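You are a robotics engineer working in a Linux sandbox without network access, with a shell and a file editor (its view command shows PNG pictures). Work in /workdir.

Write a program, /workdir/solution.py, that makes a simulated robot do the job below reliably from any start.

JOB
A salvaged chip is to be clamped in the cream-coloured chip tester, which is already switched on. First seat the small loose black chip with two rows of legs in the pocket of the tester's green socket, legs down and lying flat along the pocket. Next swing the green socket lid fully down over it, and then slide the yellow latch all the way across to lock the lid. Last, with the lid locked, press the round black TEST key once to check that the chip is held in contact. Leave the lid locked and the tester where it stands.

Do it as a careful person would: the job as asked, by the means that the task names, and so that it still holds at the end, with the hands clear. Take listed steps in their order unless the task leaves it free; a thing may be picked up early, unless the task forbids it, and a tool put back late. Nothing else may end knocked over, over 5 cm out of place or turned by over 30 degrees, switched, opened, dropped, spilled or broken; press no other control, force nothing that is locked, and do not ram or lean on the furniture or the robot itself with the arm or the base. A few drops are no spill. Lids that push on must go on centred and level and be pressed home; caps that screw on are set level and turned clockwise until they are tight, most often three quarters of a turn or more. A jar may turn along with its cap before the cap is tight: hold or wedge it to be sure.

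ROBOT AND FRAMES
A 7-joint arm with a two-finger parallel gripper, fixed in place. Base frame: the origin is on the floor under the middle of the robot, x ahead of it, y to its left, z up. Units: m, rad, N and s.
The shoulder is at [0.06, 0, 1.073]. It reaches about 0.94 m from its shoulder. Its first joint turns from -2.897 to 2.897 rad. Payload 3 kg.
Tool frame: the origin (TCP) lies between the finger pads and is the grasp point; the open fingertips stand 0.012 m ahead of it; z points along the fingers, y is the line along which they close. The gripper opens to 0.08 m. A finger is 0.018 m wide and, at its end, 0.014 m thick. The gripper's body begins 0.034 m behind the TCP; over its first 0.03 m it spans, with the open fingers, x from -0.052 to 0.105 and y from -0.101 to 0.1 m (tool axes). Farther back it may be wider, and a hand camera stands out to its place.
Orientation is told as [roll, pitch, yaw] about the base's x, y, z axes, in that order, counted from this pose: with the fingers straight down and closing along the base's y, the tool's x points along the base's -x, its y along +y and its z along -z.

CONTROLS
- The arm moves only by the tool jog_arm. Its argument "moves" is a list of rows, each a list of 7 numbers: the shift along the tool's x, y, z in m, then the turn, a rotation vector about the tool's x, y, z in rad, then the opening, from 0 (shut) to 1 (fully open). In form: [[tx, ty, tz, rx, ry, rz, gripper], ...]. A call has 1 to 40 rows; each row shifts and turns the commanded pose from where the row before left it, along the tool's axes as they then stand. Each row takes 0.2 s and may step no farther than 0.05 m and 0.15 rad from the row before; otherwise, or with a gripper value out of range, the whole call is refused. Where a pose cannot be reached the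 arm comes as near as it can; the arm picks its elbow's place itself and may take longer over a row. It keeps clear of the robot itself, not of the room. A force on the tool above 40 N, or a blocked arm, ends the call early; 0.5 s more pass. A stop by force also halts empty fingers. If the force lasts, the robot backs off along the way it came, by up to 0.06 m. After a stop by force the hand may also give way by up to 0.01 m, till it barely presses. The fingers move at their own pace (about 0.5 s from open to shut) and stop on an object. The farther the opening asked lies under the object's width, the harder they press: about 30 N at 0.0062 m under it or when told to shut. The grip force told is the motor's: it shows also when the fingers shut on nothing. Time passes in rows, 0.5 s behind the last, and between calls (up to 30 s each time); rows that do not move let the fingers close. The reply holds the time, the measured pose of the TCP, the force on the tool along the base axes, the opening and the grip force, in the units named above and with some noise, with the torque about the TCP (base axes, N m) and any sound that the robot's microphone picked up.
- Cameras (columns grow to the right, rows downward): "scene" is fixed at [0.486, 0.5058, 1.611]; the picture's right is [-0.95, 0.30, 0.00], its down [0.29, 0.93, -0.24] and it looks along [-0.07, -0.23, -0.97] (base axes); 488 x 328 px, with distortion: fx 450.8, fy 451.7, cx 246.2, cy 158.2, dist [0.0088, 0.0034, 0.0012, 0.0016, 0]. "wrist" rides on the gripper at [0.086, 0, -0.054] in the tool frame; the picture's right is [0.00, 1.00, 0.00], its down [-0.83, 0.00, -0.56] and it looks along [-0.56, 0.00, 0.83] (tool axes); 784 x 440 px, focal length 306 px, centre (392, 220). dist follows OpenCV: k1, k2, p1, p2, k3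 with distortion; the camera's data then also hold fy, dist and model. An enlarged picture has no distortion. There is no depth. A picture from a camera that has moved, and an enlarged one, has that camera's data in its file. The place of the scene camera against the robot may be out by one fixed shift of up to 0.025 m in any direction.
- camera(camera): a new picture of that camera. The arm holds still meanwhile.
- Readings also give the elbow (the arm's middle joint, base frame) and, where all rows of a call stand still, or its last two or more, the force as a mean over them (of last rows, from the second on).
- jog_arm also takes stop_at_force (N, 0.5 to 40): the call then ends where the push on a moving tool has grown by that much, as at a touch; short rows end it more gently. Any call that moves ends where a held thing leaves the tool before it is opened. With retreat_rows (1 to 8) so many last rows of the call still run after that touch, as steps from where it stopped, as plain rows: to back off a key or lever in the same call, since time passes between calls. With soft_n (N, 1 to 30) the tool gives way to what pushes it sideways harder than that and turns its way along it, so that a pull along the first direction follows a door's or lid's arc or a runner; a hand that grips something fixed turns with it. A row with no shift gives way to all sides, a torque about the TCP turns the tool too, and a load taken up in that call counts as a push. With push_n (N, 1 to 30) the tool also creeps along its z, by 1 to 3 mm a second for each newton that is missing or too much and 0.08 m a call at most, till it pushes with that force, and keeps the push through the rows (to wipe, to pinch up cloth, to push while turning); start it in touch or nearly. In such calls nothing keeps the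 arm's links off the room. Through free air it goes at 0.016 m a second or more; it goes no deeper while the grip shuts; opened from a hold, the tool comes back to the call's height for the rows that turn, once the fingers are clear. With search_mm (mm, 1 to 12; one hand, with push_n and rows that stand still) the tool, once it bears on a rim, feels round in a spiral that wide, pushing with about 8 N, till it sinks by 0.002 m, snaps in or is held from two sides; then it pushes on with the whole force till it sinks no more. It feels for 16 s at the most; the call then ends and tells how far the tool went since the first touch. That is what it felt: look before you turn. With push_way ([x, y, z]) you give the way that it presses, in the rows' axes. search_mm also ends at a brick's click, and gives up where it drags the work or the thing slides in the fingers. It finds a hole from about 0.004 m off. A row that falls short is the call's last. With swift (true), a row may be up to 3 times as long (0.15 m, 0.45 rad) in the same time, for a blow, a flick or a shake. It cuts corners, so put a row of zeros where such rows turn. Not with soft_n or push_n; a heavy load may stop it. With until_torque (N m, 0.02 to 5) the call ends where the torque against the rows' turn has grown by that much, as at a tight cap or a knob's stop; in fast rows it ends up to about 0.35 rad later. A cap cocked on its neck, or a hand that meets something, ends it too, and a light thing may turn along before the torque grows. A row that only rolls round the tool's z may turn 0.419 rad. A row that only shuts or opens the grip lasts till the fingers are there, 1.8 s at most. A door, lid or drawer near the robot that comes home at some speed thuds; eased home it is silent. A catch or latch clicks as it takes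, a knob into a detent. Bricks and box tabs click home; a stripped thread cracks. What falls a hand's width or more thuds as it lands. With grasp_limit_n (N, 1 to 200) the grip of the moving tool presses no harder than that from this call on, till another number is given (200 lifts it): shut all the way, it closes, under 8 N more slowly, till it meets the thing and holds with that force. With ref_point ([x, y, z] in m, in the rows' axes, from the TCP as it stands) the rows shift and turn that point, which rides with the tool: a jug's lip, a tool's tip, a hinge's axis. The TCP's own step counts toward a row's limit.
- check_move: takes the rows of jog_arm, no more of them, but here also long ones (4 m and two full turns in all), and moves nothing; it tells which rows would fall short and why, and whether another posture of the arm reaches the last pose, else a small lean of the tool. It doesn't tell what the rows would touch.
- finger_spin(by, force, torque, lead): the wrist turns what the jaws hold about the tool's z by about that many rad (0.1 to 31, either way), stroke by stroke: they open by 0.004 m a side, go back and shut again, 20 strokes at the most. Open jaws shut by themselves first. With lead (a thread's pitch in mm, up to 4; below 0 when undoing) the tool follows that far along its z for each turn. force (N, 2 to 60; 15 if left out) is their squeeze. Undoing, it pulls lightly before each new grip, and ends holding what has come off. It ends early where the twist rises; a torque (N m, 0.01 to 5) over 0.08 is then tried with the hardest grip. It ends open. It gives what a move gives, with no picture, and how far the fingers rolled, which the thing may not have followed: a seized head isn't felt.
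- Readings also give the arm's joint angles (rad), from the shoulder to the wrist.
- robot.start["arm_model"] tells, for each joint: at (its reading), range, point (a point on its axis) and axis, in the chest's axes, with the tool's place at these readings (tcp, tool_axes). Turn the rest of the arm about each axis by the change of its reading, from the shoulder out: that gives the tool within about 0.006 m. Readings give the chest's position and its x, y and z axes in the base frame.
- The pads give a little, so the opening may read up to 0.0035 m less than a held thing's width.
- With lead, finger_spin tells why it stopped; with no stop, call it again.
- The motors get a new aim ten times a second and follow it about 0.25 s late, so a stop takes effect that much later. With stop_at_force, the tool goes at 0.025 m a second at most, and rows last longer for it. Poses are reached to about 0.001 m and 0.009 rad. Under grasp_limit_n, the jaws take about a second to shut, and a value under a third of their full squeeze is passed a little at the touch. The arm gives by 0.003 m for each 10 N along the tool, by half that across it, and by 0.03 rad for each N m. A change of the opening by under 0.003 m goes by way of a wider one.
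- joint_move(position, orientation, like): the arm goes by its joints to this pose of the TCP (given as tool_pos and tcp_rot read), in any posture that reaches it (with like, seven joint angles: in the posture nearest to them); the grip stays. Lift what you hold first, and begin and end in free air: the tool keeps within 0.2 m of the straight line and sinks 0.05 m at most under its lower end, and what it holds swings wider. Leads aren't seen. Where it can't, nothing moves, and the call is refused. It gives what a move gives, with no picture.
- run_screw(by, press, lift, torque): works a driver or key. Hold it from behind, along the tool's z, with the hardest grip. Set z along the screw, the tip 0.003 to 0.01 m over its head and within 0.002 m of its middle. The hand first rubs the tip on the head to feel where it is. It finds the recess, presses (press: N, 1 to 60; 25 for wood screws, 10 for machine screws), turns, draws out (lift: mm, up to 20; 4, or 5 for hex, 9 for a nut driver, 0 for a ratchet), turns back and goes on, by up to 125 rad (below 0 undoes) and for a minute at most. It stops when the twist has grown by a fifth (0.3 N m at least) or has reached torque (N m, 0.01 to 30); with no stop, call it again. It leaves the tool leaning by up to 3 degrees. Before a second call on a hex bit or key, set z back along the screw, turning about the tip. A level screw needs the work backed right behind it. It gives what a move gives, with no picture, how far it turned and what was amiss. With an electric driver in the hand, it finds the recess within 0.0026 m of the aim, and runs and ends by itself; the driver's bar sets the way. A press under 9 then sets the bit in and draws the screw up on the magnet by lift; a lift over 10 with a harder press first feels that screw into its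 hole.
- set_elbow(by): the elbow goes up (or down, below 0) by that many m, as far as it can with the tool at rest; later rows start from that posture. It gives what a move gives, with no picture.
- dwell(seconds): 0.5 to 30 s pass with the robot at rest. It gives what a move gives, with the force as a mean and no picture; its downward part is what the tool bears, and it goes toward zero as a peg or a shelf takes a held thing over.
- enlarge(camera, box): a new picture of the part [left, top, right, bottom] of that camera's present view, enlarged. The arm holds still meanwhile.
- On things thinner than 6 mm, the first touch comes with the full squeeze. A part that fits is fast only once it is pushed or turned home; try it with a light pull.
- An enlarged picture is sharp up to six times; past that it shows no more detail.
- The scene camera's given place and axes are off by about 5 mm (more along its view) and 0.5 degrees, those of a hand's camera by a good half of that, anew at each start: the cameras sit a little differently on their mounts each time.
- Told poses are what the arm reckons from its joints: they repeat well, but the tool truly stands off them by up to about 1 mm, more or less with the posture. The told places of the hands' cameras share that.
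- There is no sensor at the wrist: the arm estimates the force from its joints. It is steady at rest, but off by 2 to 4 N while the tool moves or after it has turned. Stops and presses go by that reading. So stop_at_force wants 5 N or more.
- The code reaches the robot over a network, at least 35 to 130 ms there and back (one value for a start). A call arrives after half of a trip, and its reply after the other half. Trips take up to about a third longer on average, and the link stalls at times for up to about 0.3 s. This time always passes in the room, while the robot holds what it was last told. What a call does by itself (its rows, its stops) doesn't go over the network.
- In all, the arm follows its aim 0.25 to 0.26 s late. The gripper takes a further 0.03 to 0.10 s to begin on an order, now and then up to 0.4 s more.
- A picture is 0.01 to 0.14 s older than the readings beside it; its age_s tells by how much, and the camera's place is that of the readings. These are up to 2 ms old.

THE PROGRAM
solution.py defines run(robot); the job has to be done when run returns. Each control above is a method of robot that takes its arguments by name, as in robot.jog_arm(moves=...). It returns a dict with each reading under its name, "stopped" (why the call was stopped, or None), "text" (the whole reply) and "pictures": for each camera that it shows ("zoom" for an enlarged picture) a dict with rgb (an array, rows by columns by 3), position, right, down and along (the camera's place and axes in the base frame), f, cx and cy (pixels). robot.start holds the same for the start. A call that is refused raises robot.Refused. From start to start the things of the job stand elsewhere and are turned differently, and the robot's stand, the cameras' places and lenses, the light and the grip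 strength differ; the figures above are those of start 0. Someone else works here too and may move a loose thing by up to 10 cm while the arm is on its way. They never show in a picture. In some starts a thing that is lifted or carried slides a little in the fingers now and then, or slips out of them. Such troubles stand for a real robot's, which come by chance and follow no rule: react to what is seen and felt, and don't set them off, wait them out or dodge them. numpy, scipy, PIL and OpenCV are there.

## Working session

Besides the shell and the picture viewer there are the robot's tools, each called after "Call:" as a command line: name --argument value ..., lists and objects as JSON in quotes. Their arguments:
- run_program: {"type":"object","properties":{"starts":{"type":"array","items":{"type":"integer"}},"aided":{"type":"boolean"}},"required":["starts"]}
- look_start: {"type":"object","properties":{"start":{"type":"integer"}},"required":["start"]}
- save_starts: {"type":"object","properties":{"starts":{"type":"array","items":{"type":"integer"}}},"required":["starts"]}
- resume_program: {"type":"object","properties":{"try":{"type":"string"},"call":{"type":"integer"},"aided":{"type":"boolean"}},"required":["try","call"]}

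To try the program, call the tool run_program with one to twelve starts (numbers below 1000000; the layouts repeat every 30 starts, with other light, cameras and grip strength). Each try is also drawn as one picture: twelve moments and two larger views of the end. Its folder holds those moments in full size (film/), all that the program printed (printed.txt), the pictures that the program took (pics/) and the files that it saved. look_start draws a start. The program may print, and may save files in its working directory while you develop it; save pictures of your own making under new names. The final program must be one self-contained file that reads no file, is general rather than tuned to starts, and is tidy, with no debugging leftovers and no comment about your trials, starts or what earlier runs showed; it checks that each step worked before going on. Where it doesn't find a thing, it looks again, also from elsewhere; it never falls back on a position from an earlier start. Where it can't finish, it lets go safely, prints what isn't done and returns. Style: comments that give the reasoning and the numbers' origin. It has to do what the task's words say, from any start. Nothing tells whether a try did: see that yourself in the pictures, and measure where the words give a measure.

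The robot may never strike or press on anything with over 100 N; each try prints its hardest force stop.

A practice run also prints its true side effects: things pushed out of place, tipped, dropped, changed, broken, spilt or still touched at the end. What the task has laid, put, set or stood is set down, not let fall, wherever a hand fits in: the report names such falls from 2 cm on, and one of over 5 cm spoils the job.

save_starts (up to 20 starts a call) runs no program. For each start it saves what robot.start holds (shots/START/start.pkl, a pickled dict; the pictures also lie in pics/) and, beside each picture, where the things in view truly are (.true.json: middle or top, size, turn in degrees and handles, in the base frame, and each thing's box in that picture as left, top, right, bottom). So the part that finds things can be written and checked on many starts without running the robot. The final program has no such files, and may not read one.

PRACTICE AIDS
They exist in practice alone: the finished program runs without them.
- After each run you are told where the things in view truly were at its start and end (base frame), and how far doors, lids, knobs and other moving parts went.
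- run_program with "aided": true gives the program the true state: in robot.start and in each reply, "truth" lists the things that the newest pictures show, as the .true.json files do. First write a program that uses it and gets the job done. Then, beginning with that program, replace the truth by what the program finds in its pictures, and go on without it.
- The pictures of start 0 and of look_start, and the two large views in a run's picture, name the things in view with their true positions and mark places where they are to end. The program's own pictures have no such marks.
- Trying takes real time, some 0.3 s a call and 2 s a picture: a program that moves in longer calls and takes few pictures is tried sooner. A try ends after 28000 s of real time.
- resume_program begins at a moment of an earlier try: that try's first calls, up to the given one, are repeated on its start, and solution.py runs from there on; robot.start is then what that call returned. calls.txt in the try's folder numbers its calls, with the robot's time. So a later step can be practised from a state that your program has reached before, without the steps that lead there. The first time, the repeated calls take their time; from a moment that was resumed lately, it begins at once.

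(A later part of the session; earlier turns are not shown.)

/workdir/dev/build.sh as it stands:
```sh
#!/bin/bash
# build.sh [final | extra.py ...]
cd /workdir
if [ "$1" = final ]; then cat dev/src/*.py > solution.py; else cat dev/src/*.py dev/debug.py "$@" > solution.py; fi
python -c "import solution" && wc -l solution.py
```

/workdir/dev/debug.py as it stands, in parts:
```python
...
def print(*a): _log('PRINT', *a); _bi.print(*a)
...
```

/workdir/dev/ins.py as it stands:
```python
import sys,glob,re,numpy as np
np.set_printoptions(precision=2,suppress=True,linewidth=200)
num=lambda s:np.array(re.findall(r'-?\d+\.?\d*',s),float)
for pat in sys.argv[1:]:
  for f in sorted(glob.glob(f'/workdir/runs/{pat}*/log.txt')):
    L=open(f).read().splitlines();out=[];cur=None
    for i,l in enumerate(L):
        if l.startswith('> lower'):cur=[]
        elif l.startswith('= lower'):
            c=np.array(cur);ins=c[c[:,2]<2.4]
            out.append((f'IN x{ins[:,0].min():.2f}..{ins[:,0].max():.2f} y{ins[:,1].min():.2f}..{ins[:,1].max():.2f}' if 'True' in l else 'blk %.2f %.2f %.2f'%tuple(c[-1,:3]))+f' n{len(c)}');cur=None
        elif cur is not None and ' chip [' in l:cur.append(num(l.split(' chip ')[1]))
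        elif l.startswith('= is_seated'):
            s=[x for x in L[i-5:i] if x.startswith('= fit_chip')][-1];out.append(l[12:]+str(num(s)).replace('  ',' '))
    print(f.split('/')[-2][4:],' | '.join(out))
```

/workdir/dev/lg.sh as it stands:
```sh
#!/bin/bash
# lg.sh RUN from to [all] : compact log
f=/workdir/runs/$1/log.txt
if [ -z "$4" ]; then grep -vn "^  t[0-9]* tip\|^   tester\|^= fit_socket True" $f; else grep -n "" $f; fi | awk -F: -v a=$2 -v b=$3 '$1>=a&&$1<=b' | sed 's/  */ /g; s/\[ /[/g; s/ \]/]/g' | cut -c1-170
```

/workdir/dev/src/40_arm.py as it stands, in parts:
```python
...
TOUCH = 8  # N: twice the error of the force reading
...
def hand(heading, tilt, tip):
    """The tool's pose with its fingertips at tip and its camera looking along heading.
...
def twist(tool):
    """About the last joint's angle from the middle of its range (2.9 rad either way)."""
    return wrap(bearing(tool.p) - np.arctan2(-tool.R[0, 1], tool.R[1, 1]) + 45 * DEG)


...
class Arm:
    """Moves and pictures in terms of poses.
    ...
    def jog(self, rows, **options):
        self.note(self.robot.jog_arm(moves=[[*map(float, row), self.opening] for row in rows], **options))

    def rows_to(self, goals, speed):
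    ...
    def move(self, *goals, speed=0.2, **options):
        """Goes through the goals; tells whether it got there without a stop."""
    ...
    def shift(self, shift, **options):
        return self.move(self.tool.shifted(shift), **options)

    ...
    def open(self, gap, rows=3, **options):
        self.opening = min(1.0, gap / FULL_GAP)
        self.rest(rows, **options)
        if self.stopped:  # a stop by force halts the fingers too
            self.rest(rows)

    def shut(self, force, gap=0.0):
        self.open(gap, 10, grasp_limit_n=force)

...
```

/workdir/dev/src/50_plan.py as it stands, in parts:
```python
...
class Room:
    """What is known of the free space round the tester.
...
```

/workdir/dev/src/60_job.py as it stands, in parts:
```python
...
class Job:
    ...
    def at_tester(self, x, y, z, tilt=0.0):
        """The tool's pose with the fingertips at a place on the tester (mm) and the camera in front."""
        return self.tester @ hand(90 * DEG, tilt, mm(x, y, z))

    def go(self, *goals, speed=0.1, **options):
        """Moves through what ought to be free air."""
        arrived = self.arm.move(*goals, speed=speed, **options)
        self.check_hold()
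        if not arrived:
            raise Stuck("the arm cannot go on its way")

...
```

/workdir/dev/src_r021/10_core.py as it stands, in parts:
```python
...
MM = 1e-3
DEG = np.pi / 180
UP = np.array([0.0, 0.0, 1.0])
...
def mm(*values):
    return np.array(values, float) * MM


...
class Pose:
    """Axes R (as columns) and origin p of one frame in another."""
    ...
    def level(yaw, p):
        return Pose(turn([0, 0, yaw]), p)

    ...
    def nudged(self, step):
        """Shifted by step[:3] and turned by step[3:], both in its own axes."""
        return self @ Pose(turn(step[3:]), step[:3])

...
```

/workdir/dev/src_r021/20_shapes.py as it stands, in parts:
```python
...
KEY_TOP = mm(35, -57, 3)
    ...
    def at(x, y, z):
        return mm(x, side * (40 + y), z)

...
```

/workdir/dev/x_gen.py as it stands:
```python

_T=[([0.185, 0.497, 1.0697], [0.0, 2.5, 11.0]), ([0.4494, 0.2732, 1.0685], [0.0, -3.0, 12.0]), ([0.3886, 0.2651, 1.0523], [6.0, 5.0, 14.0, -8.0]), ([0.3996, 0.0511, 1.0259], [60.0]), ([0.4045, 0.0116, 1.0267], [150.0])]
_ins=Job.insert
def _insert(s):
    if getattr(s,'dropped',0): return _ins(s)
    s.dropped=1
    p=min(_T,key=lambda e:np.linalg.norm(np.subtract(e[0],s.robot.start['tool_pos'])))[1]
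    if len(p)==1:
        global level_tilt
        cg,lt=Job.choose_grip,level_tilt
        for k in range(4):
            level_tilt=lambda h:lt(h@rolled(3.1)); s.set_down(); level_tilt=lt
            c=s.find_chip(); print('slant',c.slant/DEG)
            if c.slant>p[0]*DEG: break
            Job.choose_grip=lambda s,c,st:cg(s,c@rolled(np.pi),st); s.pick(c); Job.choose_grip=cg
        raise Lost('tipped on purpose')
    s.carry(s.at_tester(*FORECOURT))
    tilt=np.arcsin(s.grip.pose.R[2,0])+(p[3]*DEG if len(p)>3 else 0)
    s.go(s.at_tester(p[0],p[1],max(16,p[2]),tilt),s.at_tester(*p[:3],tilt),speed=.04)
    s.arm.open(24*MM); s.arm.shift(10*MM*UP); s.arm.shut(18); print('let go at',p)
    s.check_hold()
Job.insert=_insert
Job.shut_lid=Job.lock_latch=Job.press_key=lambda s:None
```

Call:
run_program --starts '[31,32,74,50,115,42]'

```text
start 31: the program ran to its end; ended at 213 s after 136 calls; force stops 1, the hardest at 40 N; side effects: none; picture: runs/023_start31/film.png
truly, at the start (base frame, m): logic chip middle [0.512, 0.269, 0.743], turned 172.0 degrees; test socket top [0.545, 0.35, 0.774], turned -90.0 degrees; test socket lid middle [0.567, 0.35, 0.806], turned to 100.0 degrees (shut 0.0, open 100.0); test socket latch middle [0.526, 0.383, 0.785], slid to 0.0 (shut 0.007, open 0.0); test key middle [0.488, 0.315, 0.776], slid to -0.0 (shut 0.0, open 0.002); chip tester switch middle [0.485, 0.375, 0.779], slid to 0.01 (shut 0.0, open 0.01); chip tester middle [0.54, 0.35, 0.763], turned -90.0 degrees; supply trimmer middle [0.546, 0.306, 0.777], turned to 120.0 degrees (shut 0.0, open 240.0)
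truly, at the end (base frame, m): test socket top [0.545, 0.35, 0.774], turned -90.0 degrees; test socket lid middle [0.538, 0.35, 0.783], turned to -0.0 degrees (shut 0.0, open 100.0); test socket latch middle [0.526, 0.376, 0.785], slid to 0.007 (shut 0.007, open 0.0); test key middle [0.488, 0.315, 0.776], slid to -0.0 (shut 0.0, open 0.002); supply trimmer middle [0.546, 0.306, 0.777], turned to 120.0 degrees (shut 0.0, open 240.0); chip tester switch middle [0.485, 0.375, 0.779], slid to 0.01 (shut 0.0, open 0.01); chip tester middle [0.54, 0.35, 0.763], turned -90.0 degrees; hot plate dial middle [0.807, 0.25, 0.771], turned to 0.0 degrees (shut 0.0, open 180.0); spare circuit board middle [0.69, 0.645, 0.761], turned -90.0 degrees; dusty filter middle [0.878, 0.52, 0.848], turned -90.0 degrees; fume fan switch middle [0.855, 0.49, 0.759], slid to 0.0 (shut 0.0, open 0.01); perfboard middle [0.824, 0.55, 0.741], turned -90.0 degrees; hot plate middle [0.88, 0.29, 0.781], turned -90.0 degrees; fume fan middle [0.9, 0.52, 0.821], turned -90.0 degrees; green pump nozzle middle [0.679, 0.732, 0.75], turned -3.0 degrees; hot plate cord middle [0.961, 0.402, 0.75]
truly, parts that move: test socket lid turns from 0 (shut) to 100 (open) degrees: 100 at the start, -0 to 100 on the way, -0 at the end; test socket latch slides from 7 (shut) to 0 (open) mm: 0 at the start, 0 to 7 on the way, 7 at the end; test key slides from 0 (shut) to 2 (open) mm: -0 at the start, -0 to 1 on the way, -0 at the end; chip tester switch slides from 0 (shut) to 10 (open) mm: 10 at the start, 10 to 10 on the way, 10 at the end; supply trimmer turns from 0 (shut) to 240 (open) degrees: 120 at the start, 120 to 120 on the way, 120 at the end; hot plate dial turns from 0 (shut) to 180 (open) degrees: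 0 at the start, 0 to 0 on the way, 0 at the end; fume fan switch slides from 0 (shut) to 10 (open) mm: 0 at the start, 0 to 0 on the way, 0 at the end; multimeter dial turns from 0 (shut) to 120 (open) degrees: 0 at the start, 0 to 0 on the way, 0 at the end
Done: find the tester.
Once more: the chip no longer lies where it did.
Done: seat the chip.
Done: shut the lid.
Done: lock the latch.
Done: check the contact with TEST.

start 32: the program ran to its end; ended at 180 s after 122 calls; force stops 0; side effects: none; picture: runs/023_start32/film.png
truly, at the start (base frame, m): logic chip middle [0.779, 0.474, 0.743], turned 146.0 degrees; test socket top [0.645, 0.4, 0.774], turned -90.0 degrees; test socket lid middle [0.667, 0.4, 0.806], turned to 100.0 degrees (shut 0.0, open 100.0); test socket latch middle [0.626, 0.433, 0.785], slid to 0.0 (shut 0.007, open 0.0); test key middle [0.588, 0.365, 0.776], slid to -0.0 (shut 0.0, open 0.002); supply trimmer middle [0.646, 0.356, 0.777], turned to 120.0 degrees (shut 0.0, open 240.0); chip tester switch middle [0.585, 0.425, 0.779], slid to 0.01 (shut 0.0, open 0.01); chip tester middle [0.64, 0.4, 0.763], turned -90.0 degrees; black test lead middle [0.795, 0.067, 0.747]
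truly, at the end (base frame, m): test socket top [0.645, 0.4, 0.774], turned -90.0 degrees; test socket lid middle [0.638, 0.4, 0.783], turned to -0.0 degrees (shut 0.0, open 100.0); test socket latch middle [0.626, 0.426, 0.785], slid to 0.007 (shut 0.007, open 0.0); test key middle [0.588, 0.365, 0.776], slid to -0.0 (shut 0.0, open 0.002); supply trimmer middle [0.646, 0.356, 0.777], turned to 120.0 degrees (shut 0.0, open 240.0); chip tester switch middle [0.585, 0.425, 0.779], slid to 0.01 (shut 0.0, open 0.01); chip tester middle [0.64, 0.4, 0.763], turned -90.0 degrees; hot plate dial middle [0.907, 0.3, 0.771], turned to 0.0 degrees (shut 0.0, open 180.0); small blue board middle [0.924, 0.465, 0.742], turned -84.0 degrees; spare circuit board middle [0.79, 0.695, 0.761], turned -90.0 degrees; dusty filter middle [0.978, 0.57, 0.848], turned -90.0 degrees; fume fan switch middle [0.955, 0.54, 0.759], slid to 0.0 (shut 0.0, open 0.01); hot plate middle [0.98, 0.34, 0.781], turned -90.0 degrees; perfboard middle [0.924, 0.6, 0.741], turned -90.0 degrees; fume fan middle [1.0, 0.57, 0.821], turned -90.0 degrees; green pump nozzle middle [0.779, 0.782, 0.75], turned -3.0 degrees
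truly, parts that move: test socket lid turns from 0 (shut) to 100 (open) degrees: 100 at the start, -0 to 100 on the way, -0 at the end; test socket latch slides from 7 (shut) to 0 (open) mm: 0 at the start, 0 to 7 on the way, 7 at the end; test key slides from 0 (shut) to 2 (open) mm: -0 at the start, -0 to -0 on the way, -0 at the end; supply trimmer turns from 0 (shut) to 240 (open) degrees: 120 at the start, 120 to 120 on the way, 120 at the end; chip tester switch slides from 0 (shut) to 10 (open) mm: 10 at the start, 10 to 10 on the way, 10 at the end; hot plate dial turns from 0 (shut) to 180 (open) degrees: 0 at the start, 0 to 0 on the way, 0 at the end; fume fan switch slides from 0 (shut) to 10 (open) mm: 0 at the start, 0 to 0 on the way, 0 at the end
Done: find the tester.
Done: seat the chip.
Done: shut the lid.
Done: lock the latch.
Done: check the contact with TEST.

start 74: the program ran to its end; ended at 179 s after 121 calls; force stops 0; side effects: none; picture: runs/023_start74/film.png
truly, at the start (base frame, m): logic chip middle [0.145, 0.865, 0.743], turned 116.0 degrees; test socket top [0.208, 0.633, 0.774], turned -45.0 degrees; test socket lid middle [0.224, 0.649, 0.806], turned to 100.0 degrees (shut 0.0, open 100.0); test socket latch middle [0.172, 0.643, 0.785], slid to 0.0 (shut 0.007, open 0.0); test key middle [0.193, 0.568, 0.776], slid to -0.0 (shut 0.0, open 0.002); chip tester switch middle [0.148, 0.608, 0.779], slid to 0.01 (shut 0.0, open 0.01); supply trimmer middle [0.24, 0.603, 0.777], turned to 120.0 degrees (shut 0.0, open 240.0); chip tester middle [0.205, 0.629, 0.763], turned -45.0 degrees
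truly, at the end (base frame, m): test socket top [0.209, 0.633, 0.774], turned -45.0 degrees; test socket lid middle [0.204, 0.627, 0.783], turned to -0.0 degrees (shut 0.0, open 100.0); test socket latch middle [0.177, 0.638, 0.785], slid to 0.007 (shut 0.007, open 0.0); test key middle [0.193, 0.568, 0.776], slid to -0.0 (shut 0.0, open 0.002); supply trimmer middle [0.241, 0.602, 0.777], turned to 120.0 degrees (shut 0.0, open 240.0); chip tester switch middle [0.149, 0.608, 0.779], slid to 0.01 (shut 0.0, open 0.01); chip tester middle [0.205, 0.629, 0.763], turned -45.0 degrees; hot plate dial middle [0.464, 0.747, 0.771], turned to 0.0 degrees (shut 0.0, open 180.0); small blue board middle [0.36, 0.876, 0.742], turned -39.0 degrees; spare circuit board middle [0.104, 0.944, 0.761], turned -46.0 degrees; dusty filter middle [0.323, 0.988, 0.848], turned -45.0 degrees; fume fan switch middle [0.328, 0.951, 0.759], slid to 0.0 (shut 0.0, open 0.01); hot plate middle [0.488, 0.828, 0.781], turned -45.0 degrees; perfboard middle [0.264, 0.972, 0.741], turned -45.0 degrees; fume fan middle [0.339, 1.004, 0.821], turned -45.0 degrees; green pump nozzle middle [0.033, 0.998, 0.75], turned 42.0 degrees
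truly, parts that move: test socket lid turns from 0 (shut) to 100 (open) degrees: 100 at the start, -0 to 100 on the way, -0 at the end; test socket latch slides from 7 (shut) to 0 (open) mm: 0 at the start, 0 to 7 on the way, 7 at the end; test key slides from 0 (shut) to 2 (open) mm: -0 at the start, -0 to -0 on the way, -0 at the end; chip tester switch slides from 0 (shut) to 10 (open) mm: 10 at the start, 10 to 10 on the way, 10 at the end; supply trimmer turns from 0 (shut) to 240 (open) degrees: 120 at the start, 120 to 120 on the way, 120 at the end; hot plate dial turns from 0 (shut) to 180 (open) degrees: 0 at the start, 0 to 0 on the way, 0 at the end; fume fan switch slides from 0 (shut) to 10 (open) mm: 0 at the start, 0 to 0 on the way, 0 at the end
Done: find the tester.
Done: seat the chip.
Done: shut the lid.
Done: lock the latch.
Done: check the contact with TEST.

start 50: the program ran to its end; ended at 203 s after 123 calls; force stops 0; side effects: none; picture: runs/023_start50/film.png
truly, at the start (base frame, m): logic chip middle [0.602, 0.678, 0.743], turned 172.0 degrees; test socket top [0.645, 0.3, 0.774], turned -90.0 degrees; test socket lid middle [0.667, 0.3, 0.806], turned to 100.0 degrees (shut 0.0, open 100.0); test socket latch middle [0.626, 0.333, 0.785], slid to 0.0 (shut 0.007, open 0.0); test key middle [0.588, 0.265, 0.776], slid to -0.0 (shut 0.0, open 0.002)
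truly, at the end (base frame, m): test socket top [0.645, 0.299, 0.774], turned -90.0 degrees; test socket lid middle [0.638, 0.299, 0.783], turned to -0.0 degrees (shut 0.0, open 100.0); test socket latch middle [0.626, 0.325, 0.785], slid to 0.007 (shut 0.007, open 0.0); test key middle [0.588, 0.264, 0.776], slid to -0.0 (shut 0.0, open 0.002); supply trimmer middle [0.646, 0.255, 0.777], turned to 120.0 degrees (shut 0.0, open 240.0); chip tester switch middle [0.585, 0.324, 0.779], slid to 0.01 (shut 0.0, open 0.01); chip tester middle [0.64, 0.299, 0.763], turned -90.0 degrees; hot plate dial middle [0.907, 0.2, 0.771], turned to 0.0 degrees (shut 0.0, open 180.0); small blue board middle [0.924, 0.365, 0.742], turned -84.0 degrees; spare circuit board middle [0.79, 0.595, 0.761], turned -90.0 degrees; dusty filter middle [0.978, 0.47, 0.848], turned -90.0 degrees; fume fan switch middle [0.955, 0.44, 0.759], slid to 0.0 (shut 0.0, open 0.01); hot plate middle [0.98, 0.24, 0.781], turned -90.0 degrees; perfboard middle [0.924, 0.5, 0.741], turned -90.0 degrees; fume fan middle [1.0, 0.47, 0.821], turned -90.0 degrees; green pump nozzle middle [0.779, 0.682, 0.75], turned -3.0 degrees
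truly, parts that move: test socket lid turns from 0 (shut) to 100 (open) degrees: 100 at the start, -0 to 100 on the way, -0 at the end; test socket latch slides from 7 (shut) to 0 (open) mm: 0 at the start, 0 to 7 on the way, 7 at the end; test key slides from 0 (shut) to 2 (open) mm: -0 at the start, -0 to -0 on the way, -0 at the end; chip tester switch slides from 0 (shut) to 10 (open) mm: 10 at the start, 10 to 10 on the way, 10 at the end; hot plate dial turns from 0 (shut) to 180 (open) degrees: 0 at the start, 0 to 0 on the way, 0 at the end; fume fan switch slides from 0 (shut) to 10 (open) mm: 0 at the start, 0 to 0 on the way, 0 at the end; supply trimmer turns from 0 (shut) to 240 (open) degrees: 120 at the start, 120 to 120 on the way, 120 at the end; green pump plunger slides from 0 (shut) to 26 (open) mm: -0 at the start, -0 to -0 on the way, -0 at the end
Done: find the tester.
Done: seat the chip.
Done: shut the lid.
Done: lock the latch.
Done: check the contact with TEST.

start 115: the program ran to its end; ended at 182 s after 117 calls; force stops 0; side effects: none; picture: runs/023_start115/film.png
truly, at the start (base frame, m): logic chip middle [0.611, 0.709, 0.743], turned -68.0 degrees; test socket top [0.595, 0.35, 0.774], turned -90.0 degrees; test socket lid middle [0.617, 0.35, 0.806], turned to 100.0 degrees (shut 0.0, open 100.0); test socket latch middle [0.576, 0.383, 0.785], slid to 0.0 (shut 0.007, open 0.0); test key middle [0.538, 0.315, 0.776], slid to -0.0 (shut 0.0, open 0.002)
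truly, at the end (base frame, m): test socket top [0.595, 0.35, 0.774], turned -90.0 degrees; test socket lid middle [0.588, 0.35, 0.783], turned to -0.0 degrees (shut 0.0, open 100.0); test socket latch middle [0.576, 0.376, 0.785], slid to 0.007 (shut 0.007, open 0.0); test key middle [0.538, 0.315, 0.776], slid to -0.0 (shut 0.0, open 0.002); supply trimmer middle [0.596, 0.306, 0.777], turned to 120.0 degrees (shut 0.0, open 240.0); chip tester switch middle [0.535, 0.375, 0.779], slid to 0.01 (shut 0.0, open 0.01); chip tester middle [0.59, 0.35, 0.763], turned -90.0 degrees; hot plate dial middle [0.856, 0.25, 0.771], turned to 0.0 degrees (shut 0.0, open 180.0); spare circuit board middle [0.74, 0.645, 0.761], turned -90.0 degrees; dusty filter middle [0.928, 0.52, 0.848], turned -90.0 degrees; fume fan switch middle [0.905, 0.49, 0.759], slid to 0.0 (shut 0.0, open 0.01); hot plate middle [0.93, 0.29, 0.781], turned -90.0 degrees; perfboard middle [0.874, 0.55, 0.741], turned -90.0 degrees; fume fan middle [0.95, 0.52, 0.821], turned -90.0 degrees; green pump nozzle middle [0.729, 0.732, 0.75], turned -3.0 degrees; hot plate cord middle [1.011, 0.402, 0.75]
truly, parts that move: test socket lid turns from 0 (shut) to 100 (open) degrees: 100 at the start, -0 to 100 on the way, -0 at the end; test socket latch slides from 7 (shut) to 0 (open) mm: 0 at the start, 0 to 7 on the way, 7 at the end; test key slides from 0 (shut) to 2 (open) mm: -0 at the start, -0 to -0 on the way, -0 at the end; chip tester switch slides from 0 (shut) to 10 (open) mm: 10 at the start, 10 to 10 on the way, 10 at the end; hot plate dial turns from 0 (shut) to 180 (open) degrees: 0 at the start, 0 to 0 on the way, 0 at the end; fume fan switch slides from 0 (shut) to 10 (open) mm: 0 at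 the start, 0 to 0 on the way, 0 at the end; supply trimmer turns from 0 (shut) to 240 (open) degrees: 120 at the start, 120 to 120 on the way, 120 at the end; green pump release button slides from 0 (shut) to 2 (open) mm: -0 at the start, -0 to -0 on the way, -0 at the end
Done: find the tester.
Done: seat the chip.
Done: shut the lid.
Done: lock the latch.
Done: check the contact with TEST.

start 42: the program ran to its end; ended at 152 s after 104 calls; force stops 0; side effects: none; picture: runs/023_start42/film.png
truly, at the start (base frame, m): logic chip middle [0.545, 0.678, 0.743], turned -60.0 degrees; test socket top [0.545, 0.35, 0.774], turned -90.0 degrees; test socket lid middle [0.567, 0.35, 0.806], turned to 100.0 degrees (shut 0.0, open 100.0); test socket latch middle [0.526, 0.383, 0.785], slid to 0.0 (shut 0.007, open 0.0); test key middle [0.488, 0.315, 0.776], slid to -0.0 (shut 0.0, open 0.002); chip tester switch middle [0.485, 0.375, 0.779], slid to 0.01 (shut 0.0, open 0.01); supply trimmer middle [0.546, 0.306, 0.777], turned to 120.0 degrees (shut 0.0, open 240.0); chip tester middle [0.54, 0.35, 0.763], turned -90.0 degrees
truly, at the end (base frame, m): test socket top [0.545, 0.35, 0.774], turned -90.0 degrees; test socket lid middle [0.538, 0.35, 0.783], turned to -0.0 degrees (shut 0.0, open 100.0); test socket latch middle [0.526, 0.376, 0.785], slid to 0.007 (shut 0.007, open 0.0); test key middle [0.488, 0.315, 0.776], slid to -0.0 (shut 0.0, open 0.002); supply trimmer middle [0.546, 0.306, 0.777], turned to 120.0 degrees (shut 0.0, open 240.0); chip tester switch middle [0.485, 0.375, 0.779], slid to 0.01 (shut 0.0, open 0.01); chip tester middle [0.54, 0.35, 0.763], turned -90.0 degrees; hot plate dial middle [0.807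, 0.25, 0.771], turned to 0.0 degrees (shut 0.0, open 180.0); small blue board middle [0.824, 0.415, 0.742], turned -84.0 degrees; spare circuit board middle [0.69, 0.645, 0.761], turned -90.0 degrees; dusty filter middle [0.878, 0.52, 0.848], turned -90.0 degrees; fume fan switch middle [0.855, 0.49, 0.759], slid to 0.0 (shut 0.0, open 0.01); hot plate middle [0.88, 0.29, 0.781], turned -90.0 degrees; perfboard middle [0.824, 0.55, 0.741], turned -90.0 degrees; fume fan middle [0.9, 0.52, 0.821], turned -90.0 degrees; green pump nozzle middle [0.679, 0.732, 0.75], turned -3.0 degrees
truly, parts that move: test socket lid turns from 0 (shut) to 100 (open) degrees: 100 at the start, -0 to 100 on the way, -0 at the end; test socket latch slides from 7 (shut) to 0 (open) mm: 0 at the start, 0 to 7 on the way, 7 at the end; test key slides from 0 (shut) to 2 (open) mm: -0 at the start, -0 to -0 on the way, -0 at the end; chip tester switch slides from 0 (shut) to 10 (open) mm: 10 at the start, 10 to 10 on the way, 10 at the end; supply trimmer turns from 0 (shut) to 240 (open) degrees: 120 at the start, 120 to 120 on the way, 120 at the end; hot plate dial turns from 0 (shut) to 180 (open) degrees: 0 at the start, 0 to 0 on the way, 0 at the end; fume fan switch slides from 0 (shut) to 10 (open) mm: 0 at the start, 0 to 0 on the way, 0 at the end; green pump release button slides from 0 (shut) to 2 (open) mm: -0 at the start, -0 to -0 on the way, -0 at the end
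Done: find the tester.
Done: seat the chip.
Done: shut the lid.
Done: lock the latch.
Done: check the contact with TEST.
```

```bash
cd /workdir && grep -A12 "Done: lock" runs/023_start31/log.txt | sed 's/  */ /g' | cut -c1-260; python dev/ins.py 023; grep -n "stopped" runs/023_start*/log.txt | sed 's/  */ /g' | cut -c1-150; grep -n "GRIP" runs/023_start74/log.txt | head -1;  dev/lg.sh 023_start74 36 56 a | grep -v "VIEW\|= "
```

```text
PRINT Done: lock the latch.
 t199 tip [-34.1 29.9 70. ] tilt 0.2 w 0.0 F [ 1. -0.1 -1.2] 
 t201 tip [ 33.8 -56.4 40. ] tilt -0.4 w 0.0 F [1.4 0.6 0.4] 
 t203 tip [ 35.5 -57.5 6.2] tilt 0.1 w 0.0 F [-1.2 -0.3 -0.5] 
 t207 tip [ 34.8 -56.5 2. ] tilt 0.4 w 7.0 F [0.7 1. 0.4] stopped in row 17: the force on the tool passed its limit at 40 N (the readings are from after the stop); the commanded pose is now the measured one heard: click 
 t208 tip [ 35.9 -56.7 69.7] tilt 0.4 w 0.5 F [-0.6 0.4 -0.5] 
 t210 tip [-35.3 29.9 69.2] tilt 0.3 w 0.5 F [-0.2 0.6 -0.9] 
 t211 tip [-35.4 29.4 69.8] tilt 0.2 w 0.5 F [-0.5 0.5 -0.7] 
VIEW 18
= read_display PASS
PRINT Done: check the contact with TEST.
 t213 tip [-35.8 29.7 145.6] tilt 0.2 w 0.5 F [ 0.3 0.4 -1.7] 
start115 IN x-0.12..-0.12 y-0.11..-0.11 n6 | True[ 0.26 0.16 0.14 -0.15 -0.74 -1.13 0.94]
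start31 IN x-0.38..-0.38 y-0.09..-0.09 n13 | True[-0.52 0.03 0.36 -0.04 0.12 0.42 0.98]
start32 IN x-0.13..-0.02 y-0.38..-0.28 n12 | True[-0.46 -0.55 0.36 -0.52 1.46 2.33 0.95]
start42 IN x-0.29..0.01 y-0.16..-0.16 n20 | True[-0.86 0.39 0.1 -0.26 0.53 0.39 0.93]
start50 IN x-0.49..-0.36 y-0.36..-0.25 n11 | True[-0.34 -0.36 0.24 -0.54 0.16 0.47 0.85]
start74 IN x0.11..0.14 y-0.73..-0.70 n11 | True[-0.22 -1.3  0.52 -0.88 1.6  2.6  0.89]
runs/023_start31/log.txt:187: t207 tip [ 34.8 -56.5 2. ] tilt 0.4 w 7.0 F [0.7 1. 0.4] stopped in row 17: the force on the tool passed its limit at 40
30:GRIP (Grip ends=True seat=False tilt=45 tip=[-23.55 -12.75   7.42] cost=10.6, 15.9) [-209.21  119.65  -34.      0.      0.    161.01] 0.6993
39: t38 tip [-182.6 122.8 -18.6] tilt 45.0 w 80.0 F [0.2 0.3 -0.7] 
40: t39 tip [-182.7 122.7 -18.5] tilt 45.0 w 80.0 F [0.4 -0.4 -0.1] 
44: t40 tip [-183.3 122.9 -24.4] tilt 44.8 w 80.0 F [-0.6 -1.2 3.] 
45: t42 tip [-182. 122.4 -27.8] tilt 44.7 w 80.0 F [0.5 0.6 1.5] 
46: t46 tip [-182.3 122.4 -27.8] tilt 44.7 w 19.2 F [0. -0.2 3.3] 
47:> set_down
49:> carry
50: t48 tip [-182.3 122.9 15.8] tilt 44.6 w 19.2 F [-0.4 1.1 0.2] chip [-182.69 117.42 8.79 0.1 0.08 160.91]
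51: t49 tip [-182.3 123. 15.6] tilt 44.7 w 19.2 F [0. 1.4 -0.2] chip [-182.61 117.5 8.59 0.05 0.06 160.91]
52: t50 tip [-182.1 121.6 15.4] tilt 35.7 w 19.2 F [-2. 0.4 -1.] chip [-182.6 115.12 9.32 8.77 2.29 160.8]
53: t53 tip [-160.9 -3. 16.8] tilt 0.3 w 19.2 F [-0.2 1.2 -1.3] chip [-167.65 -8.69 15.67 43.38 10.94 119.15]
54: t54 tip [-161.5 -2.7 16.1] tilt 44.8 w 19.2 F [-0.8 1.1 -0.4] chip [-165.63 -6.33 9.1 0.01 -0.24 116.32]
55: t57 tip [-161.3 -2.9 -24.3] tilt 44.6 w 19.2 F [0.8 -0.9 0.9] chip [-165.49 -6.56 -31.31 0.19 -0.03 115.93]
56: t58 tip [-161.3 -3.5 -25.4] tilt 44.7 w 19.2 F [0. 0.8 -0.3] chip [-165.38 -7.2 -32.41 -0.05 0.42 115.96]
```

```bash
cd /workdir && grep "stopped" runs/017_start26/log.txt | cut -c1-90; grep "^   tester" runs/023_start31/log.txt | tail -1; tail -3 runs/023_start31/calls.txt; cat > dev/x2.py <<'E'
def _run(robot):
    j=Job(robot); j.room=Room(Pose.level(-90*DEG,(.545,.350,.7740))); a=j.arm
    x,y,z=KEY_TOP/MM
    j.go(j.at_tester(x,y,40))
    for name,f in (('shut20',lambda:a.shut(20)),('gap4',lambda:a.open(4*MM)),('shut4',lambda:a.shut(4))):
        out=[]
        for i in range(24):
            f()
            xx,yy=x+np.random.randn()*.7,y+np.random.randn()*.7
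            a.move(j.at_tester(xx,yy,z+9)); a.move(j.at_tester(xx,yy,z+4),speed=.02)
            rows=a.rows_to([j.at_tester(xx,yy,z-3.5)],0.002)
            a.jog(rows+[np.zeros(6)]*2+[mm(0,0,-5,0,0,0)]*2,stop_at_force=TOUCH,retreat_rows=2)
            out.append(('X' if 'limit' in a.stopped else 's') if a.stopped else ('.' if a.clicked else '_'))
            if a.stopped: a.shift(8*MM*UP)
        print(name,''.join(out))
E
dev/build.sh dev/x2.py
```

```text
  t126 tip [ 34.6 -57.3   2.2] tilt 0.1 w 0.0 F [-0.7 -1.3  0. ] stopped in row 8: the for
   tester [545.43 349.59 774.     0.     0.   -90.01]
134 211.1 s jog_arm
135 211.1 s enlarge
136 212.6 s jog_arm
1467 solution.py
```

Call:
resume_program --try "023_start31" --call 136

```text
start 31: the program ran to its end; ended at 879 s after 290 calls; force stops 2, the hardest at 40 N; side effects: none; picture: runs/024_start31/film.png
truly, at the start (base frame, m): logic chip middle [0.512, 0.269, 0.743], turned 172.0 degrees; test socket top [0.545, 0.35, 0.774], turned -90.0 degrees; test socket lid middle [0.567, 0.35, 0.806], turned to 100.0 degrees (shut 0.0, open 100.0); test socket latch middle [0.526, 0.383, 0.785], slid to 0.0 (shut 0.007, open 0.0); test key middle [0.488, 0.315, 0.776], slid to -0.0 (shut 0.0, open 0.002); chip tester switch middle [0.485, 0.375, 0.779], slid to 0.01 (shut 0.0, open 0.01); chip tester middle [0.54, 0.35, 0.763], turned -90.0 degrees; supply trimmer middle [0.546, 0.306, 0.777], turned to 120.0 degrees (shut 0.0, open 240.0)
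truly, at the end (base frame, m): test socket top [0.546, 0.351, 0.774], turned -90.0 degrees; test socket lid middle [0.538, 0.351, 0.783], turned to -0.0 degrees (shut 0.0, open 100.0); test socket latch middle [0.527, 0.377, 0.785], slid to 0.007 (shut 0.007, open 0.0); test key middle [0.489, 0.316, 0.776], slid to -0.0 (shut 0.0, open 0.002); chip tester switch middle [0.486, 0.376, 0.779], slid to 0.01 (shut 0.0, open 0.01); supply trimmer middle [0.547, 0.307, 0.777], turned to 120.0 degrees (shut 0.0, open 240.0); chip tester middle [0.541, 0.351, 0.763], turned -90.0 degrees; black test lead middle [0.695, 0.017, 0.747]; spare circuit board middle [0.69, 0.645, 0.761], turned -90.0 degrees; perfboard middle [0.824, 0.55, 0.741], turned -90.0 degrees
truly, parts that move: test socket lid turns from 0 (shut) to 100 (open) degrees: 100 at the start, -0 to 100 on the way, -0 at the end; test socket latch slides from 7 (shut) to 0 (open) mm: 0 at the start, 0 to 7 on the way, 7 at the end; test key slides from 0 (shut) to 2 (open) mm: -0 at the start, -0 to 1 on the way, -0 at the end; chip tester switch slides from 0 (shut) to 10 (open) mm: 10 at the start, 10 to 10 on the way, 10 at the end; supply trimmer turns from 0 (shut) to 240 (open) degrees: 120 at the start, 120 to 120 on the way, 120 at the end; hot plate dial turns from 0 (shut) to 180 (open) degrees: 0 at the start, 0 to 0 on the way, 0 at the end; fume fan switch slides from 0 (shut) to 10 (open) mm: 0 at the start, 0 to 0 on the way, 0 at the end
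shut20 ........................
gap4 ........................
shut4 ..................X.....
```

```bash
cd /workdir && cat > dev/x2.py <<'E'
def _run(robot):
    j=Job(robot); j.room=Room(Pose.level(-90*DEG,(.545,.350,.7740))); a=j.arm
    x,y,z=KEY_TOP/MM
    j.go(j.at_tester(x,y,40))
    for name,f,t in (('shut20',lambda:a.shut(20),0),('gap4',lambda:a.open(4*MM),0),('shut20 tilt-8',lambda:a.shut(20),-8*DEG),('shut60',lambda:a.shut(60),0)):
        out=[];f()
        for i in range(90):
            xx,yy=x+np.random.randn()*.7,y+np.random.randn()*.7
            a.move(j.at_tester(xx,yy,z+9,t),j.at_tester(xx,yy,z+4,t),speed=.02)
            rows=a.rows_to([j.at_tester(xx,yy,z-4.5+(1 if t else 0),t)],0.002)
            a.jog(rows+[np.zeros(6)]*2+[mm(0,0,-5,0,0,0)]*2,stop_at_force=TOUCH,retreat_rows=2)
            out.append(('X' if 'limit' in a.stopped else 's') if a.stopped else ('.' if a.clicked else '_'))
            if a.stopped: a.shift(8*MM*UP)
        print(name,{c:out.count(c) for c in set(out)})
E
dev/build.sh dev/x2.py; grep -h "limit" runs/024_start31/log.txt | sed 's/  */ /g' | cut -c1-250
```

```text
1466 solution.py
 t830 tip [ 35.2 -58.5 2.1] tilt 0.0 w 0.0 F [ 0.9 0.5 -0.1] stopped in row 19: the force on the tool passed its limit at 40 N (the readings are from after the stop); the commanded pose is now the measured one heard: click 
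```

Call:
resume_program --try "023_start31" --call 136

```text
start 31: the program ran to its end; ended at 296 s after 25 calls; force stops 0; side effects: none; picture: runs/025_start31/film.png
truly, at the start (base frame, m): logic chip middle [0.512, 0.269, 0.743], turned 172.0 degrees; test socket top [0.545, 0.35, 0.774], turned -90.0 degrees; test socket lid middle [0.567, 0.35, 0.806], turned to 100.0 degrees (shut 0.0, open 100.0); test socket latch middle [0.526, 0.383, 0.785], slid to 0.0 (shut 0.007, open 0.0); test key middle [0.488, 0.315, 0.776], slid to -0.0 (shut 0.0, open 0.002); chip tester switch middle [0.485, 0.375, 0.779], slid to 0.01 (shut 0.0, open 0.01); chip tester middle [0.54, 0.35, 0.763], turned -90.0 degrees; supply trimmer middle [0.546, 0.306, 0.777], turned to 120.0 degrees (shut 0.0, open 240.0)
truly, at the end (base frame, m): test socket top [0.545, 0.35, 0.774], turned -90.0 degrees; test socket lid middle [0.538, 0.35, 0.783], turned to -0.0 degrees (shut 0.0, open 100.0); test socket latch middle [0.526, 0.376, 0.785], slid to 0.007 (shut 0.007, open 0.0); test key middle [0.488, 0.315, 0.776], slid to -0.0 (shut 0.0, open 0.002); chip tester switch middle [0.485, 0.375, 0.779], slid to 0.01 (shut 0.0, open 0.01); supply trimmer middle [0.546, 0.306, 0.777], turned to 120.0 degrees (shut 0.0, open 240.0); chip tester middle [0.54, 0.35, 0.763], turned -90.0 degrees; black test lead middle [0.695, 0.017, 0.747]; spare circuit board middle [0.69, 0.645, 0.761], turned -90.0 degrees; perfboard middle [0.824, 0.55, 0.741], turned -90.0 degrees
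truly, parts that move: test socket lid turns from 0 (shut) to 100 (open) degrees: 100 at the start, -0 to 100 on the way, -0 at the end; test socket latch slides from 7 (shut) to 0 (open) mm: 0 at the start, 0 to 7 on the way, 7 at the end; test key slides from 0 (shut) to 2 (open) mm: -0 at the start, -0 to -0 on the way, -0 at the end; chip tester switch slides from 0 (shut) to 10 (open) mm: 10 at the start, 10 to 10 on the way, 10 at the end; supply trimmer turns from 0 (shut) to 240 (open) degrees: 120 at the start, 120 to 120 on the way, 120 at the end; hot plate dial turns from 0 (shut) to 180 (open) degrees: 0 at the start, 0 to 0 on the way, 0 at the end
Traceback (most recent call last):
  File "solution.py", line 1449, in run
    try: _run(robot)
         ~~~~^^^^^^^
  File "solution.py", line 1461, in _run
    a.move(j.at_tester(xx,yy,z+9,t),j.at_tester(xx,yy,z+4,t),speed=.02)
    ~~~~~~^^^^^^^^^^^^^^^^^^^^^^^^^^^^^^^^^^^^^^^^^^^^^^^^^^^^^^^^^^^^^
  File "solution.py", line 652, in move
    self.jog(rows[first:first + 40], **options)
    ~~~~~~~~^^^^^^^^^^^^^^^^^^^^^^^^^^^^^^^^^^^
  File "solution.py", line 637, in jog
    self.note(self.robot.jog_arm(moves=[[*map(float, row), self.opening] for row in rows], **options))
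              ~~~~~~~~~~~~~~~~~~^^^^^^^^^^^^^^^^^^^^^^^^^^^^^^^^^^^^^^^^^^^^^^^^^^^^^^^^^^^^^^^^^^^^^
Refused: row 1 steps farther than a row can; nothing moved
```

```bash
cd /workdir && grep -v "^  *[~a-zA-Z]*[ (~].*\^\|File\|^    " runs/025_start31/log.txt | tail -12 | sed 's/  */ /g' | cut -c1-200
```

```text
 t271 tip [ 33.8 -57.7 11.9] tilt 0.0 w 0.0 F [ 1.7 0.9 -0.6] heard: click 
 t272 tip [ 35.4 -55.7 6.4] tilt 0.0 w 0.0 F [ 1.3 -0.1 -0.8] 
 t278 tip [ 34.3 -57.2 11.9] tilt -0.0 w 0.0 F [-0.2 0.8 0.8] heard: click 
 t279 tip [ 35.2 -56.7 6.3] tilt 0.0 w 0.0 F [ 0.3 -0.1 0.5] 
 t284 tip [ 35. -56.1 11.4] tilt -0.1 w 0.0 F [ 0.4 1.1 -0.3] heard: click 
 t286 tip [ 33.1 -58.7 7.2] tilt 0.0 w 0.0 F [0.3 0.9 0. ] 
 t291 tip [ 33.2 -57.1 12.3] tilt 0.0 w 0.0 F [ 0.3 0.1 -0.3] heard: click 
 t292 tip [ 35.3 -57.5 3.6] tilt 0.3 w 0.0 F [ 0.3 0.4 -0.1] 
 t295 tip [ 33.7 -56.4 18.5] tilt -0.1 w 0.0 F [ 0.3 -0.7 -1.1] heard: click 
PRINT Traceback (most recent call last):
Refused: row 1 steps farther than a row can; nothing moved
```

```bash
cd /workdir && tail -4 runs/025_start31/calls.txt; ls runs/025_start31; grep -c . runs/025_start31/log.txt; head -26 runs/025_start31/log.txt | sed 's/  */ /g' | cut -c1-44 | paste - - ; python - <<'E'
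exec(open('/workdir/dev/lib.py').read())
T=Pose.level(-90*DEG,(.545,.350,.7740));at=lambda x,y,z,t=0:T@hand(90*DEG,t,mm(x,y,z))
a=Arm.__new__(Arm);w=0
for i in range(3000):
    a.tool=at(33.7,-56.4,18.5).nudged(np.r_[0,0,0,np.random.randn(3)*.003]);x,y=35+np.random.randn(),-57+np.random.randn()
    r=np.array(a.rows_to([at(x,y,12),at(x,y,7)],.02));w=np.maximum(w,abs(r).max(0))
print(w,twist(a.tool))
E
```

```text
157 285.5 s jog_arm
158 290.9 s jog_arm
159 292.1 s jog_arm
160 295.4 s jog_arm
calls.txt
film
film.png
log.txt
printed.txt
solution.py
views.pkl
44
 t213 tip [575. 385.4 919.5] tilt 0.2 w 0.5 	 t215 tip [ 35.4 -55.8 40.3] tilt -0.2 w 80.
 t220 tip [ 35.1 -55.8 40.4] tilt -0.2 w 0.0	 t223 tip [ 34. -57. 6.8] tilt -0.1 w 0.0 F 
 t228 tip [ 34.4 -56.4 11.6] tilt 0.2 w 0.0 	 t230 tip [ 35.6 -56.2 6.4] tilt -0.2 w 0.0 
 t235 tip [ 35.5 -56.6 8.6] tilt -0.1 w 0.0 	 t236 tip [ 35.4 -57.2 7.3] tilt 0.3 w 0.0 F
 t242 tip [ 36.3 -56.8 11.9] tilt 0.0 w 0.0 	 t244 tip [ 35.2 -57.8 6.2] tilt 0.0 w 0.0 F
 t249 tip [ 35.9 -58.7 9. ] tilt 0.0 w 0.0 F	 t250 tip [ 34.7 -56.6 6.9] tilt 0.0 w 0.0 F
 t256 tip [ 34.9 -56.6 12. ] tilt 0.0 w 0.0 	 t258 tip [ 34.6 -56.3 6.8] tilt 0.0 w 0.0 F
 t263 tip [ 35.3 -57. 11. ] tilt 0.0 w 0.0 F	 t264 tip [ 34.1 -56.4 7.7] tilt 0.0 w 0.0 F
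 t271 tip [ 33.8 -57.7 11.9] tilt 0.0 w 0.0 	 t272 tip [ 35.4 -55.7 6.4] tilt 0.0 w 0.0 F
 t278 tip [ 34.3 -57.2 11.9] tilt -0.0 w 0.0	 t279 tip [ 35.2 -56.7 6.3] tilt 0.0 w 0.0 F
 t284 tip [ 35. -56.1 11.4] tilt -0.1 w 0.0 	 t286 tip [ 33.1 -58.7 7.2] tilt 0.0 w 0.0 F
 t291 tip [ 33.2 -57.1 12.3] tilt 0.0 w 0.0 	 t292 tip [ 35.3 -57.5 3.6] tilt 0.3 w 0.0 F
 t295 tip [ 33.7 -56.4 18.5] tilt -0.1 w 0.0	PRINT Traceback (most recent call last):
[0.   0.   0.   0.01 0.01 0.01] 1.4205511331333867
```

```bash
cd /workdir && cat > dev/x3.py <<'E'
def _run(robot):
    print(robot.start['text'][:700])
    for rows in ([[0,0,.003,0,0,0,0]],[[0,0,-.02,0,0,0,0]],[[0,0,0,0,0,0,0]],[[0,0,-.02,0,0,0,0]]):
        try: print(rows,robot.jog_arm(moves=rows)['tool_pos'])
        except robot.Refused as e: print(rows,e)
E
dev/build.sh dev/x3.py
```

```text
1457 solution.py
```

Call:
resume_program --try "025_start31" --call 160

```text
start 31: the program ran to its end; ended at 299 s after 4 calls; force stops 1, the hardest at 68 N; side effects: none; picture: runs/026_start31/film.png
truly, at the start (base frame, m): logic chip middle [0.512, 0.269, 0.743], turned 172.0 degrees; test socket top [0.545, 0.35, 0.774], turned -90.0 degrees; test socket lid middle [0.567, 0.35, 0.806], turned to 100.0 degrees (shut 0.0, open 100.0); test socket latch middle [0.526, 0.383, 0.785], slid to 0.0 (shut 0.007, open 0.0); test key middle [0.488, 0.315, 0.776], slid to -0.0 (shut 0.0, open 0.002); chip tester switch middle [0.485, 0.375, 0.779], slid to 0.01 (shut 0.0, open 0.01); chip tester middle [0.54, 0.35, 0.763], turned -90.0 degrees; supply trimmer middle [0.546, 0.306, 0.777], turned to 120.0 degrees (shut 0.0, open 240.0)
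truly, at the end (base frame, m): test socket top [0.545, 0.35, 0.774], turned -90.0 degrees; test socket lid middle [0.538, 0.35, 0.783], turned to -0.0 degrees (shut 0.0, open 100.0); test socket latch middle [0.526, 0.376, 0.785], slid to 0.007 (shut 0.007, open 0.0); test key middle [0.488, 0.315, 0.776], slid to -0.0 (shut 0.0, open 0.002); chip tester switch middle [0.485, 0.375, 0.779], slid to 0.01 (shut 0.0, open 0.01); supply trimmer middle [0.546, 0.306, 0.777], turned to 120.0 degrees (shut 0.0, open 240.0); chip tester middle [0.54, 0.35, 0.763], turned -90.0 degrees; black test lead middle [0.695, 0.017, 0.747]; spare circuit board middle [0.69, 0.645, 0.761], turned -90.0 degrees; perfboard middle [0.824, 0.55, 0.741], turned -90.0 degrees; black probe middle [0.819, 0.049, 0.747], turned -90.0 degrees; red test lead middle [0.694, -0.068, 0.747]
truly, parts that move: test socket lid turns from 0 (shut) to 100 (open) degrees: 100 at the start, -0 to 100 on the way, -0 at the end; test socket latch slides from 7 (shut) to 0 (open) mm: 0 at the start, 0 to 7 on the way, 7 at the end; test key slides from 0 (shut) to 2 (open) mm: -0 at the start, -0 to 1.1 on the way, -0 at the end; chip tester switch slides from 0 (shut) to 10 (open) mm: 10 at the start, 10 to 10 on the way, 10 at the end; supply trimmer turns from 0 (shut) to 240 (open) degrees: 120 at the start, 120 to 120 on the way, 120 at the end; hot plate dial turns from 0 (shut) to 180 (open) degrees: 0 at the start, 0 to 0 on the way, 0 at the end
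time: 295.4
tool_pos: [0.4885, 0.316, 0.8045]
tcp_rot: [0.002, -0.002, 0.0]
ft_force: [0.3, -0.7, -1.1]
wrist_torque: [-0.02, 0.05, 0.05]
width: 0.0
grip_force: 23.8
joint angles: [1.375, 0.574, -0.684, 2.231, 0.707, 0.559, 0.15]
elbow: [0.155, 0.2111, 1.3031]
joints allow a turn about the tool's z of: [0.0, 0.0]
a touch in row 9; it went on from row 17
chest position: [0.0, -0.0003, 1.0731]
chest axes: [[1.0, 0.0, 0.0], [0.0, 1.0, 0.0], [0.0, 0.0, 1.0]]
heard: click
stops so far: 1, the hardest at 40 N
[[0, 0, 0.003, 0, 0, 0, 0]] [0.4866, 0.3134, 0.7879]
[[0, 0, -0.02, 0, 0, 0, 0]] [0.4859, 0.314, 0.8064]
[[0, 0, 0, 0, 0, 0, 0]] [0.4862, 0.314, 0.8066]
[[0, 0, -0.02, 0, 0, 0, 0]] [0.4861, 0.314, 0.8264]
```

```bash
cd /workdir; cat > dev/x2.py <<'E'
def _run(robot):
    j=Job(robot); j.room=Room(Pose.level(-90*DEG,(.545,.350,.7740))); a=j.arm
    x,y,z=KEY_TOP/MM
    j.go(j.at_tester(x,y,40))
    for name,f,t in (('shut20',lambda:a.shut(20),0),('gap4',lambda:a.open(4*MM),0),('shut20 tilt-8',lambda:a.shut(20),-8*DEG)):
        out=[];f()
        for i in range(130):
            xx,yy=x+np.random.randn()*.7,y+np.random.randn()*.7
            a.move(j.at_tester(xx,yy,z+9,t),j.at_tester(xx,yy,z+4,t),speed=.02)
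            rows=a.rows_to([j.at_tester(xx,yy,z-3.5+(1 if t else 0),t)],0.002)
            a.jog(rows+[np.zeros(6)]*2+[mm(0,0,-5,0,0,0)]*2)
            out.append(('X' if 'limit' in a.stopped else 's') if a.stopped else ('.' if a.clicked else '_'))
            if a.stopped: a.shift(8*MM*UP)
        print(name,{c:out.count(c) for c in set(out)})
E
dev/build.sh dev/x2.py
```

```text
1466 solution.py
```

Call:
resume_program --try "023_start31" --call 136

```text
start 31: the program ran to its end; ended at 2711 s after 789 calls; force stops 5, the hardest at 40 N; side effects: none; picture: runs/027_start31/film.png
truly, at the start (base frame, m): logic chip middle [0.512, 0.269, 0.743], turned 172.0 degrees; test socket top [0.545, 0.35, 0.774], turned -90.0 degrees; test socket lid middle [0.567, 0.35, 0.806], turned to 100.0 degrees (shut 0.0, open 100.0); test socket latch middle [0.526, 0.383, 0.785], slid to 0.0 (shut 0.007, open 0.0); test key middle [0.488, 0.315, 0.776], slid to -0.0 (shut 0.0, open 0.002); chip tester switch middle [0.485, 0.375, 0.779], slid to 0.01 (shut 0.0, open 0.01); chip tester middle [0.54, 0.35, 0.763], turned -90.0 degrees; supply trimmer middle [0.546, 0.306, 0.777], turned to 120.0 degrees (shut 0.0, open 240.0)
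truly, at the end (base frame, m): test socket top [0.548, 0.353, 0.774], turned -90.0 degrees; test socket lid middle [0.541, 0.353, 0.783], turned to -0.0 degrees (shut 0.0, open 100.0); test socket latch middle [0.529, 0.379, 0.785], slid to 0.007 (shut 0.007, open 0.0); test key middle [0.491, 0.318, 0.776], slid to -0.0 (shut 0.0, open 0.002); chip tester switch middle [0.488, 0.378, 0.779], slid to 0.01 (shut 0.0, open 0.01); supply trimmer middle [0.549, 0.309, 0.777], turned to 120.0 degrees (shut 0.0, open 240.0); chip tester middle [0.543, 0.353, 0.763], turned -90.0 degrees; black test lead middle [0.695, 0.017, 0.747]; spare circuit board middle [0.69, 0.645, 0.761], turned -90.0 degrees; hot plate middle [0.88, 0.29, 0.781], turned -90.0 degrees; perfboard middle [0.824, 0.55, 0.741], turned -90.0 degrees; black probe middle [0.819, 0.049, 0.747], turned -90.0 degrees; red test lead middle [0.694, -0.068, 0.747]
truly, parts that move: test socket lid turns from 0 (shut) to 100 (open) degrees: 100 at the start, -0 to 100 on the way, -0 at the end; test socket latch slides from 7 (shut) to 0 (open) mm: 0 at the start, 0 to 7 on the way, 7 at the end; test key slides from 0 (shut) to 2 (open) mm: -0 at the start, -0 to 1.4 on the way, -0 at the end; chip tester switch slides from 0 (shut) to 10 (open) mm: 10 at the start, 10 to 10 on the way, 10 at the end; supply trimmer turns from 0 (shut) to 240 (open) degrees: 120 at the start, 120 to 120 on the way, 120 at the end; hot plate dial turns from 0 (shut) to 180 (open) degrees: 0 at the start, 0 to 0 on the way, 0 at the end
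shut20 {'X': 3, '.': 127}
gap4 {'X': 1, '.': 129}
shut20 tilt-8 {'X': 1, '.': 129}
```

```bash
cd /workdir && python dev/mkx.py 29:0,2.5,11 13:6,5,14,-8 21:150 24:150 22:-14,-30,16
```

```text
1475 solution.py
```

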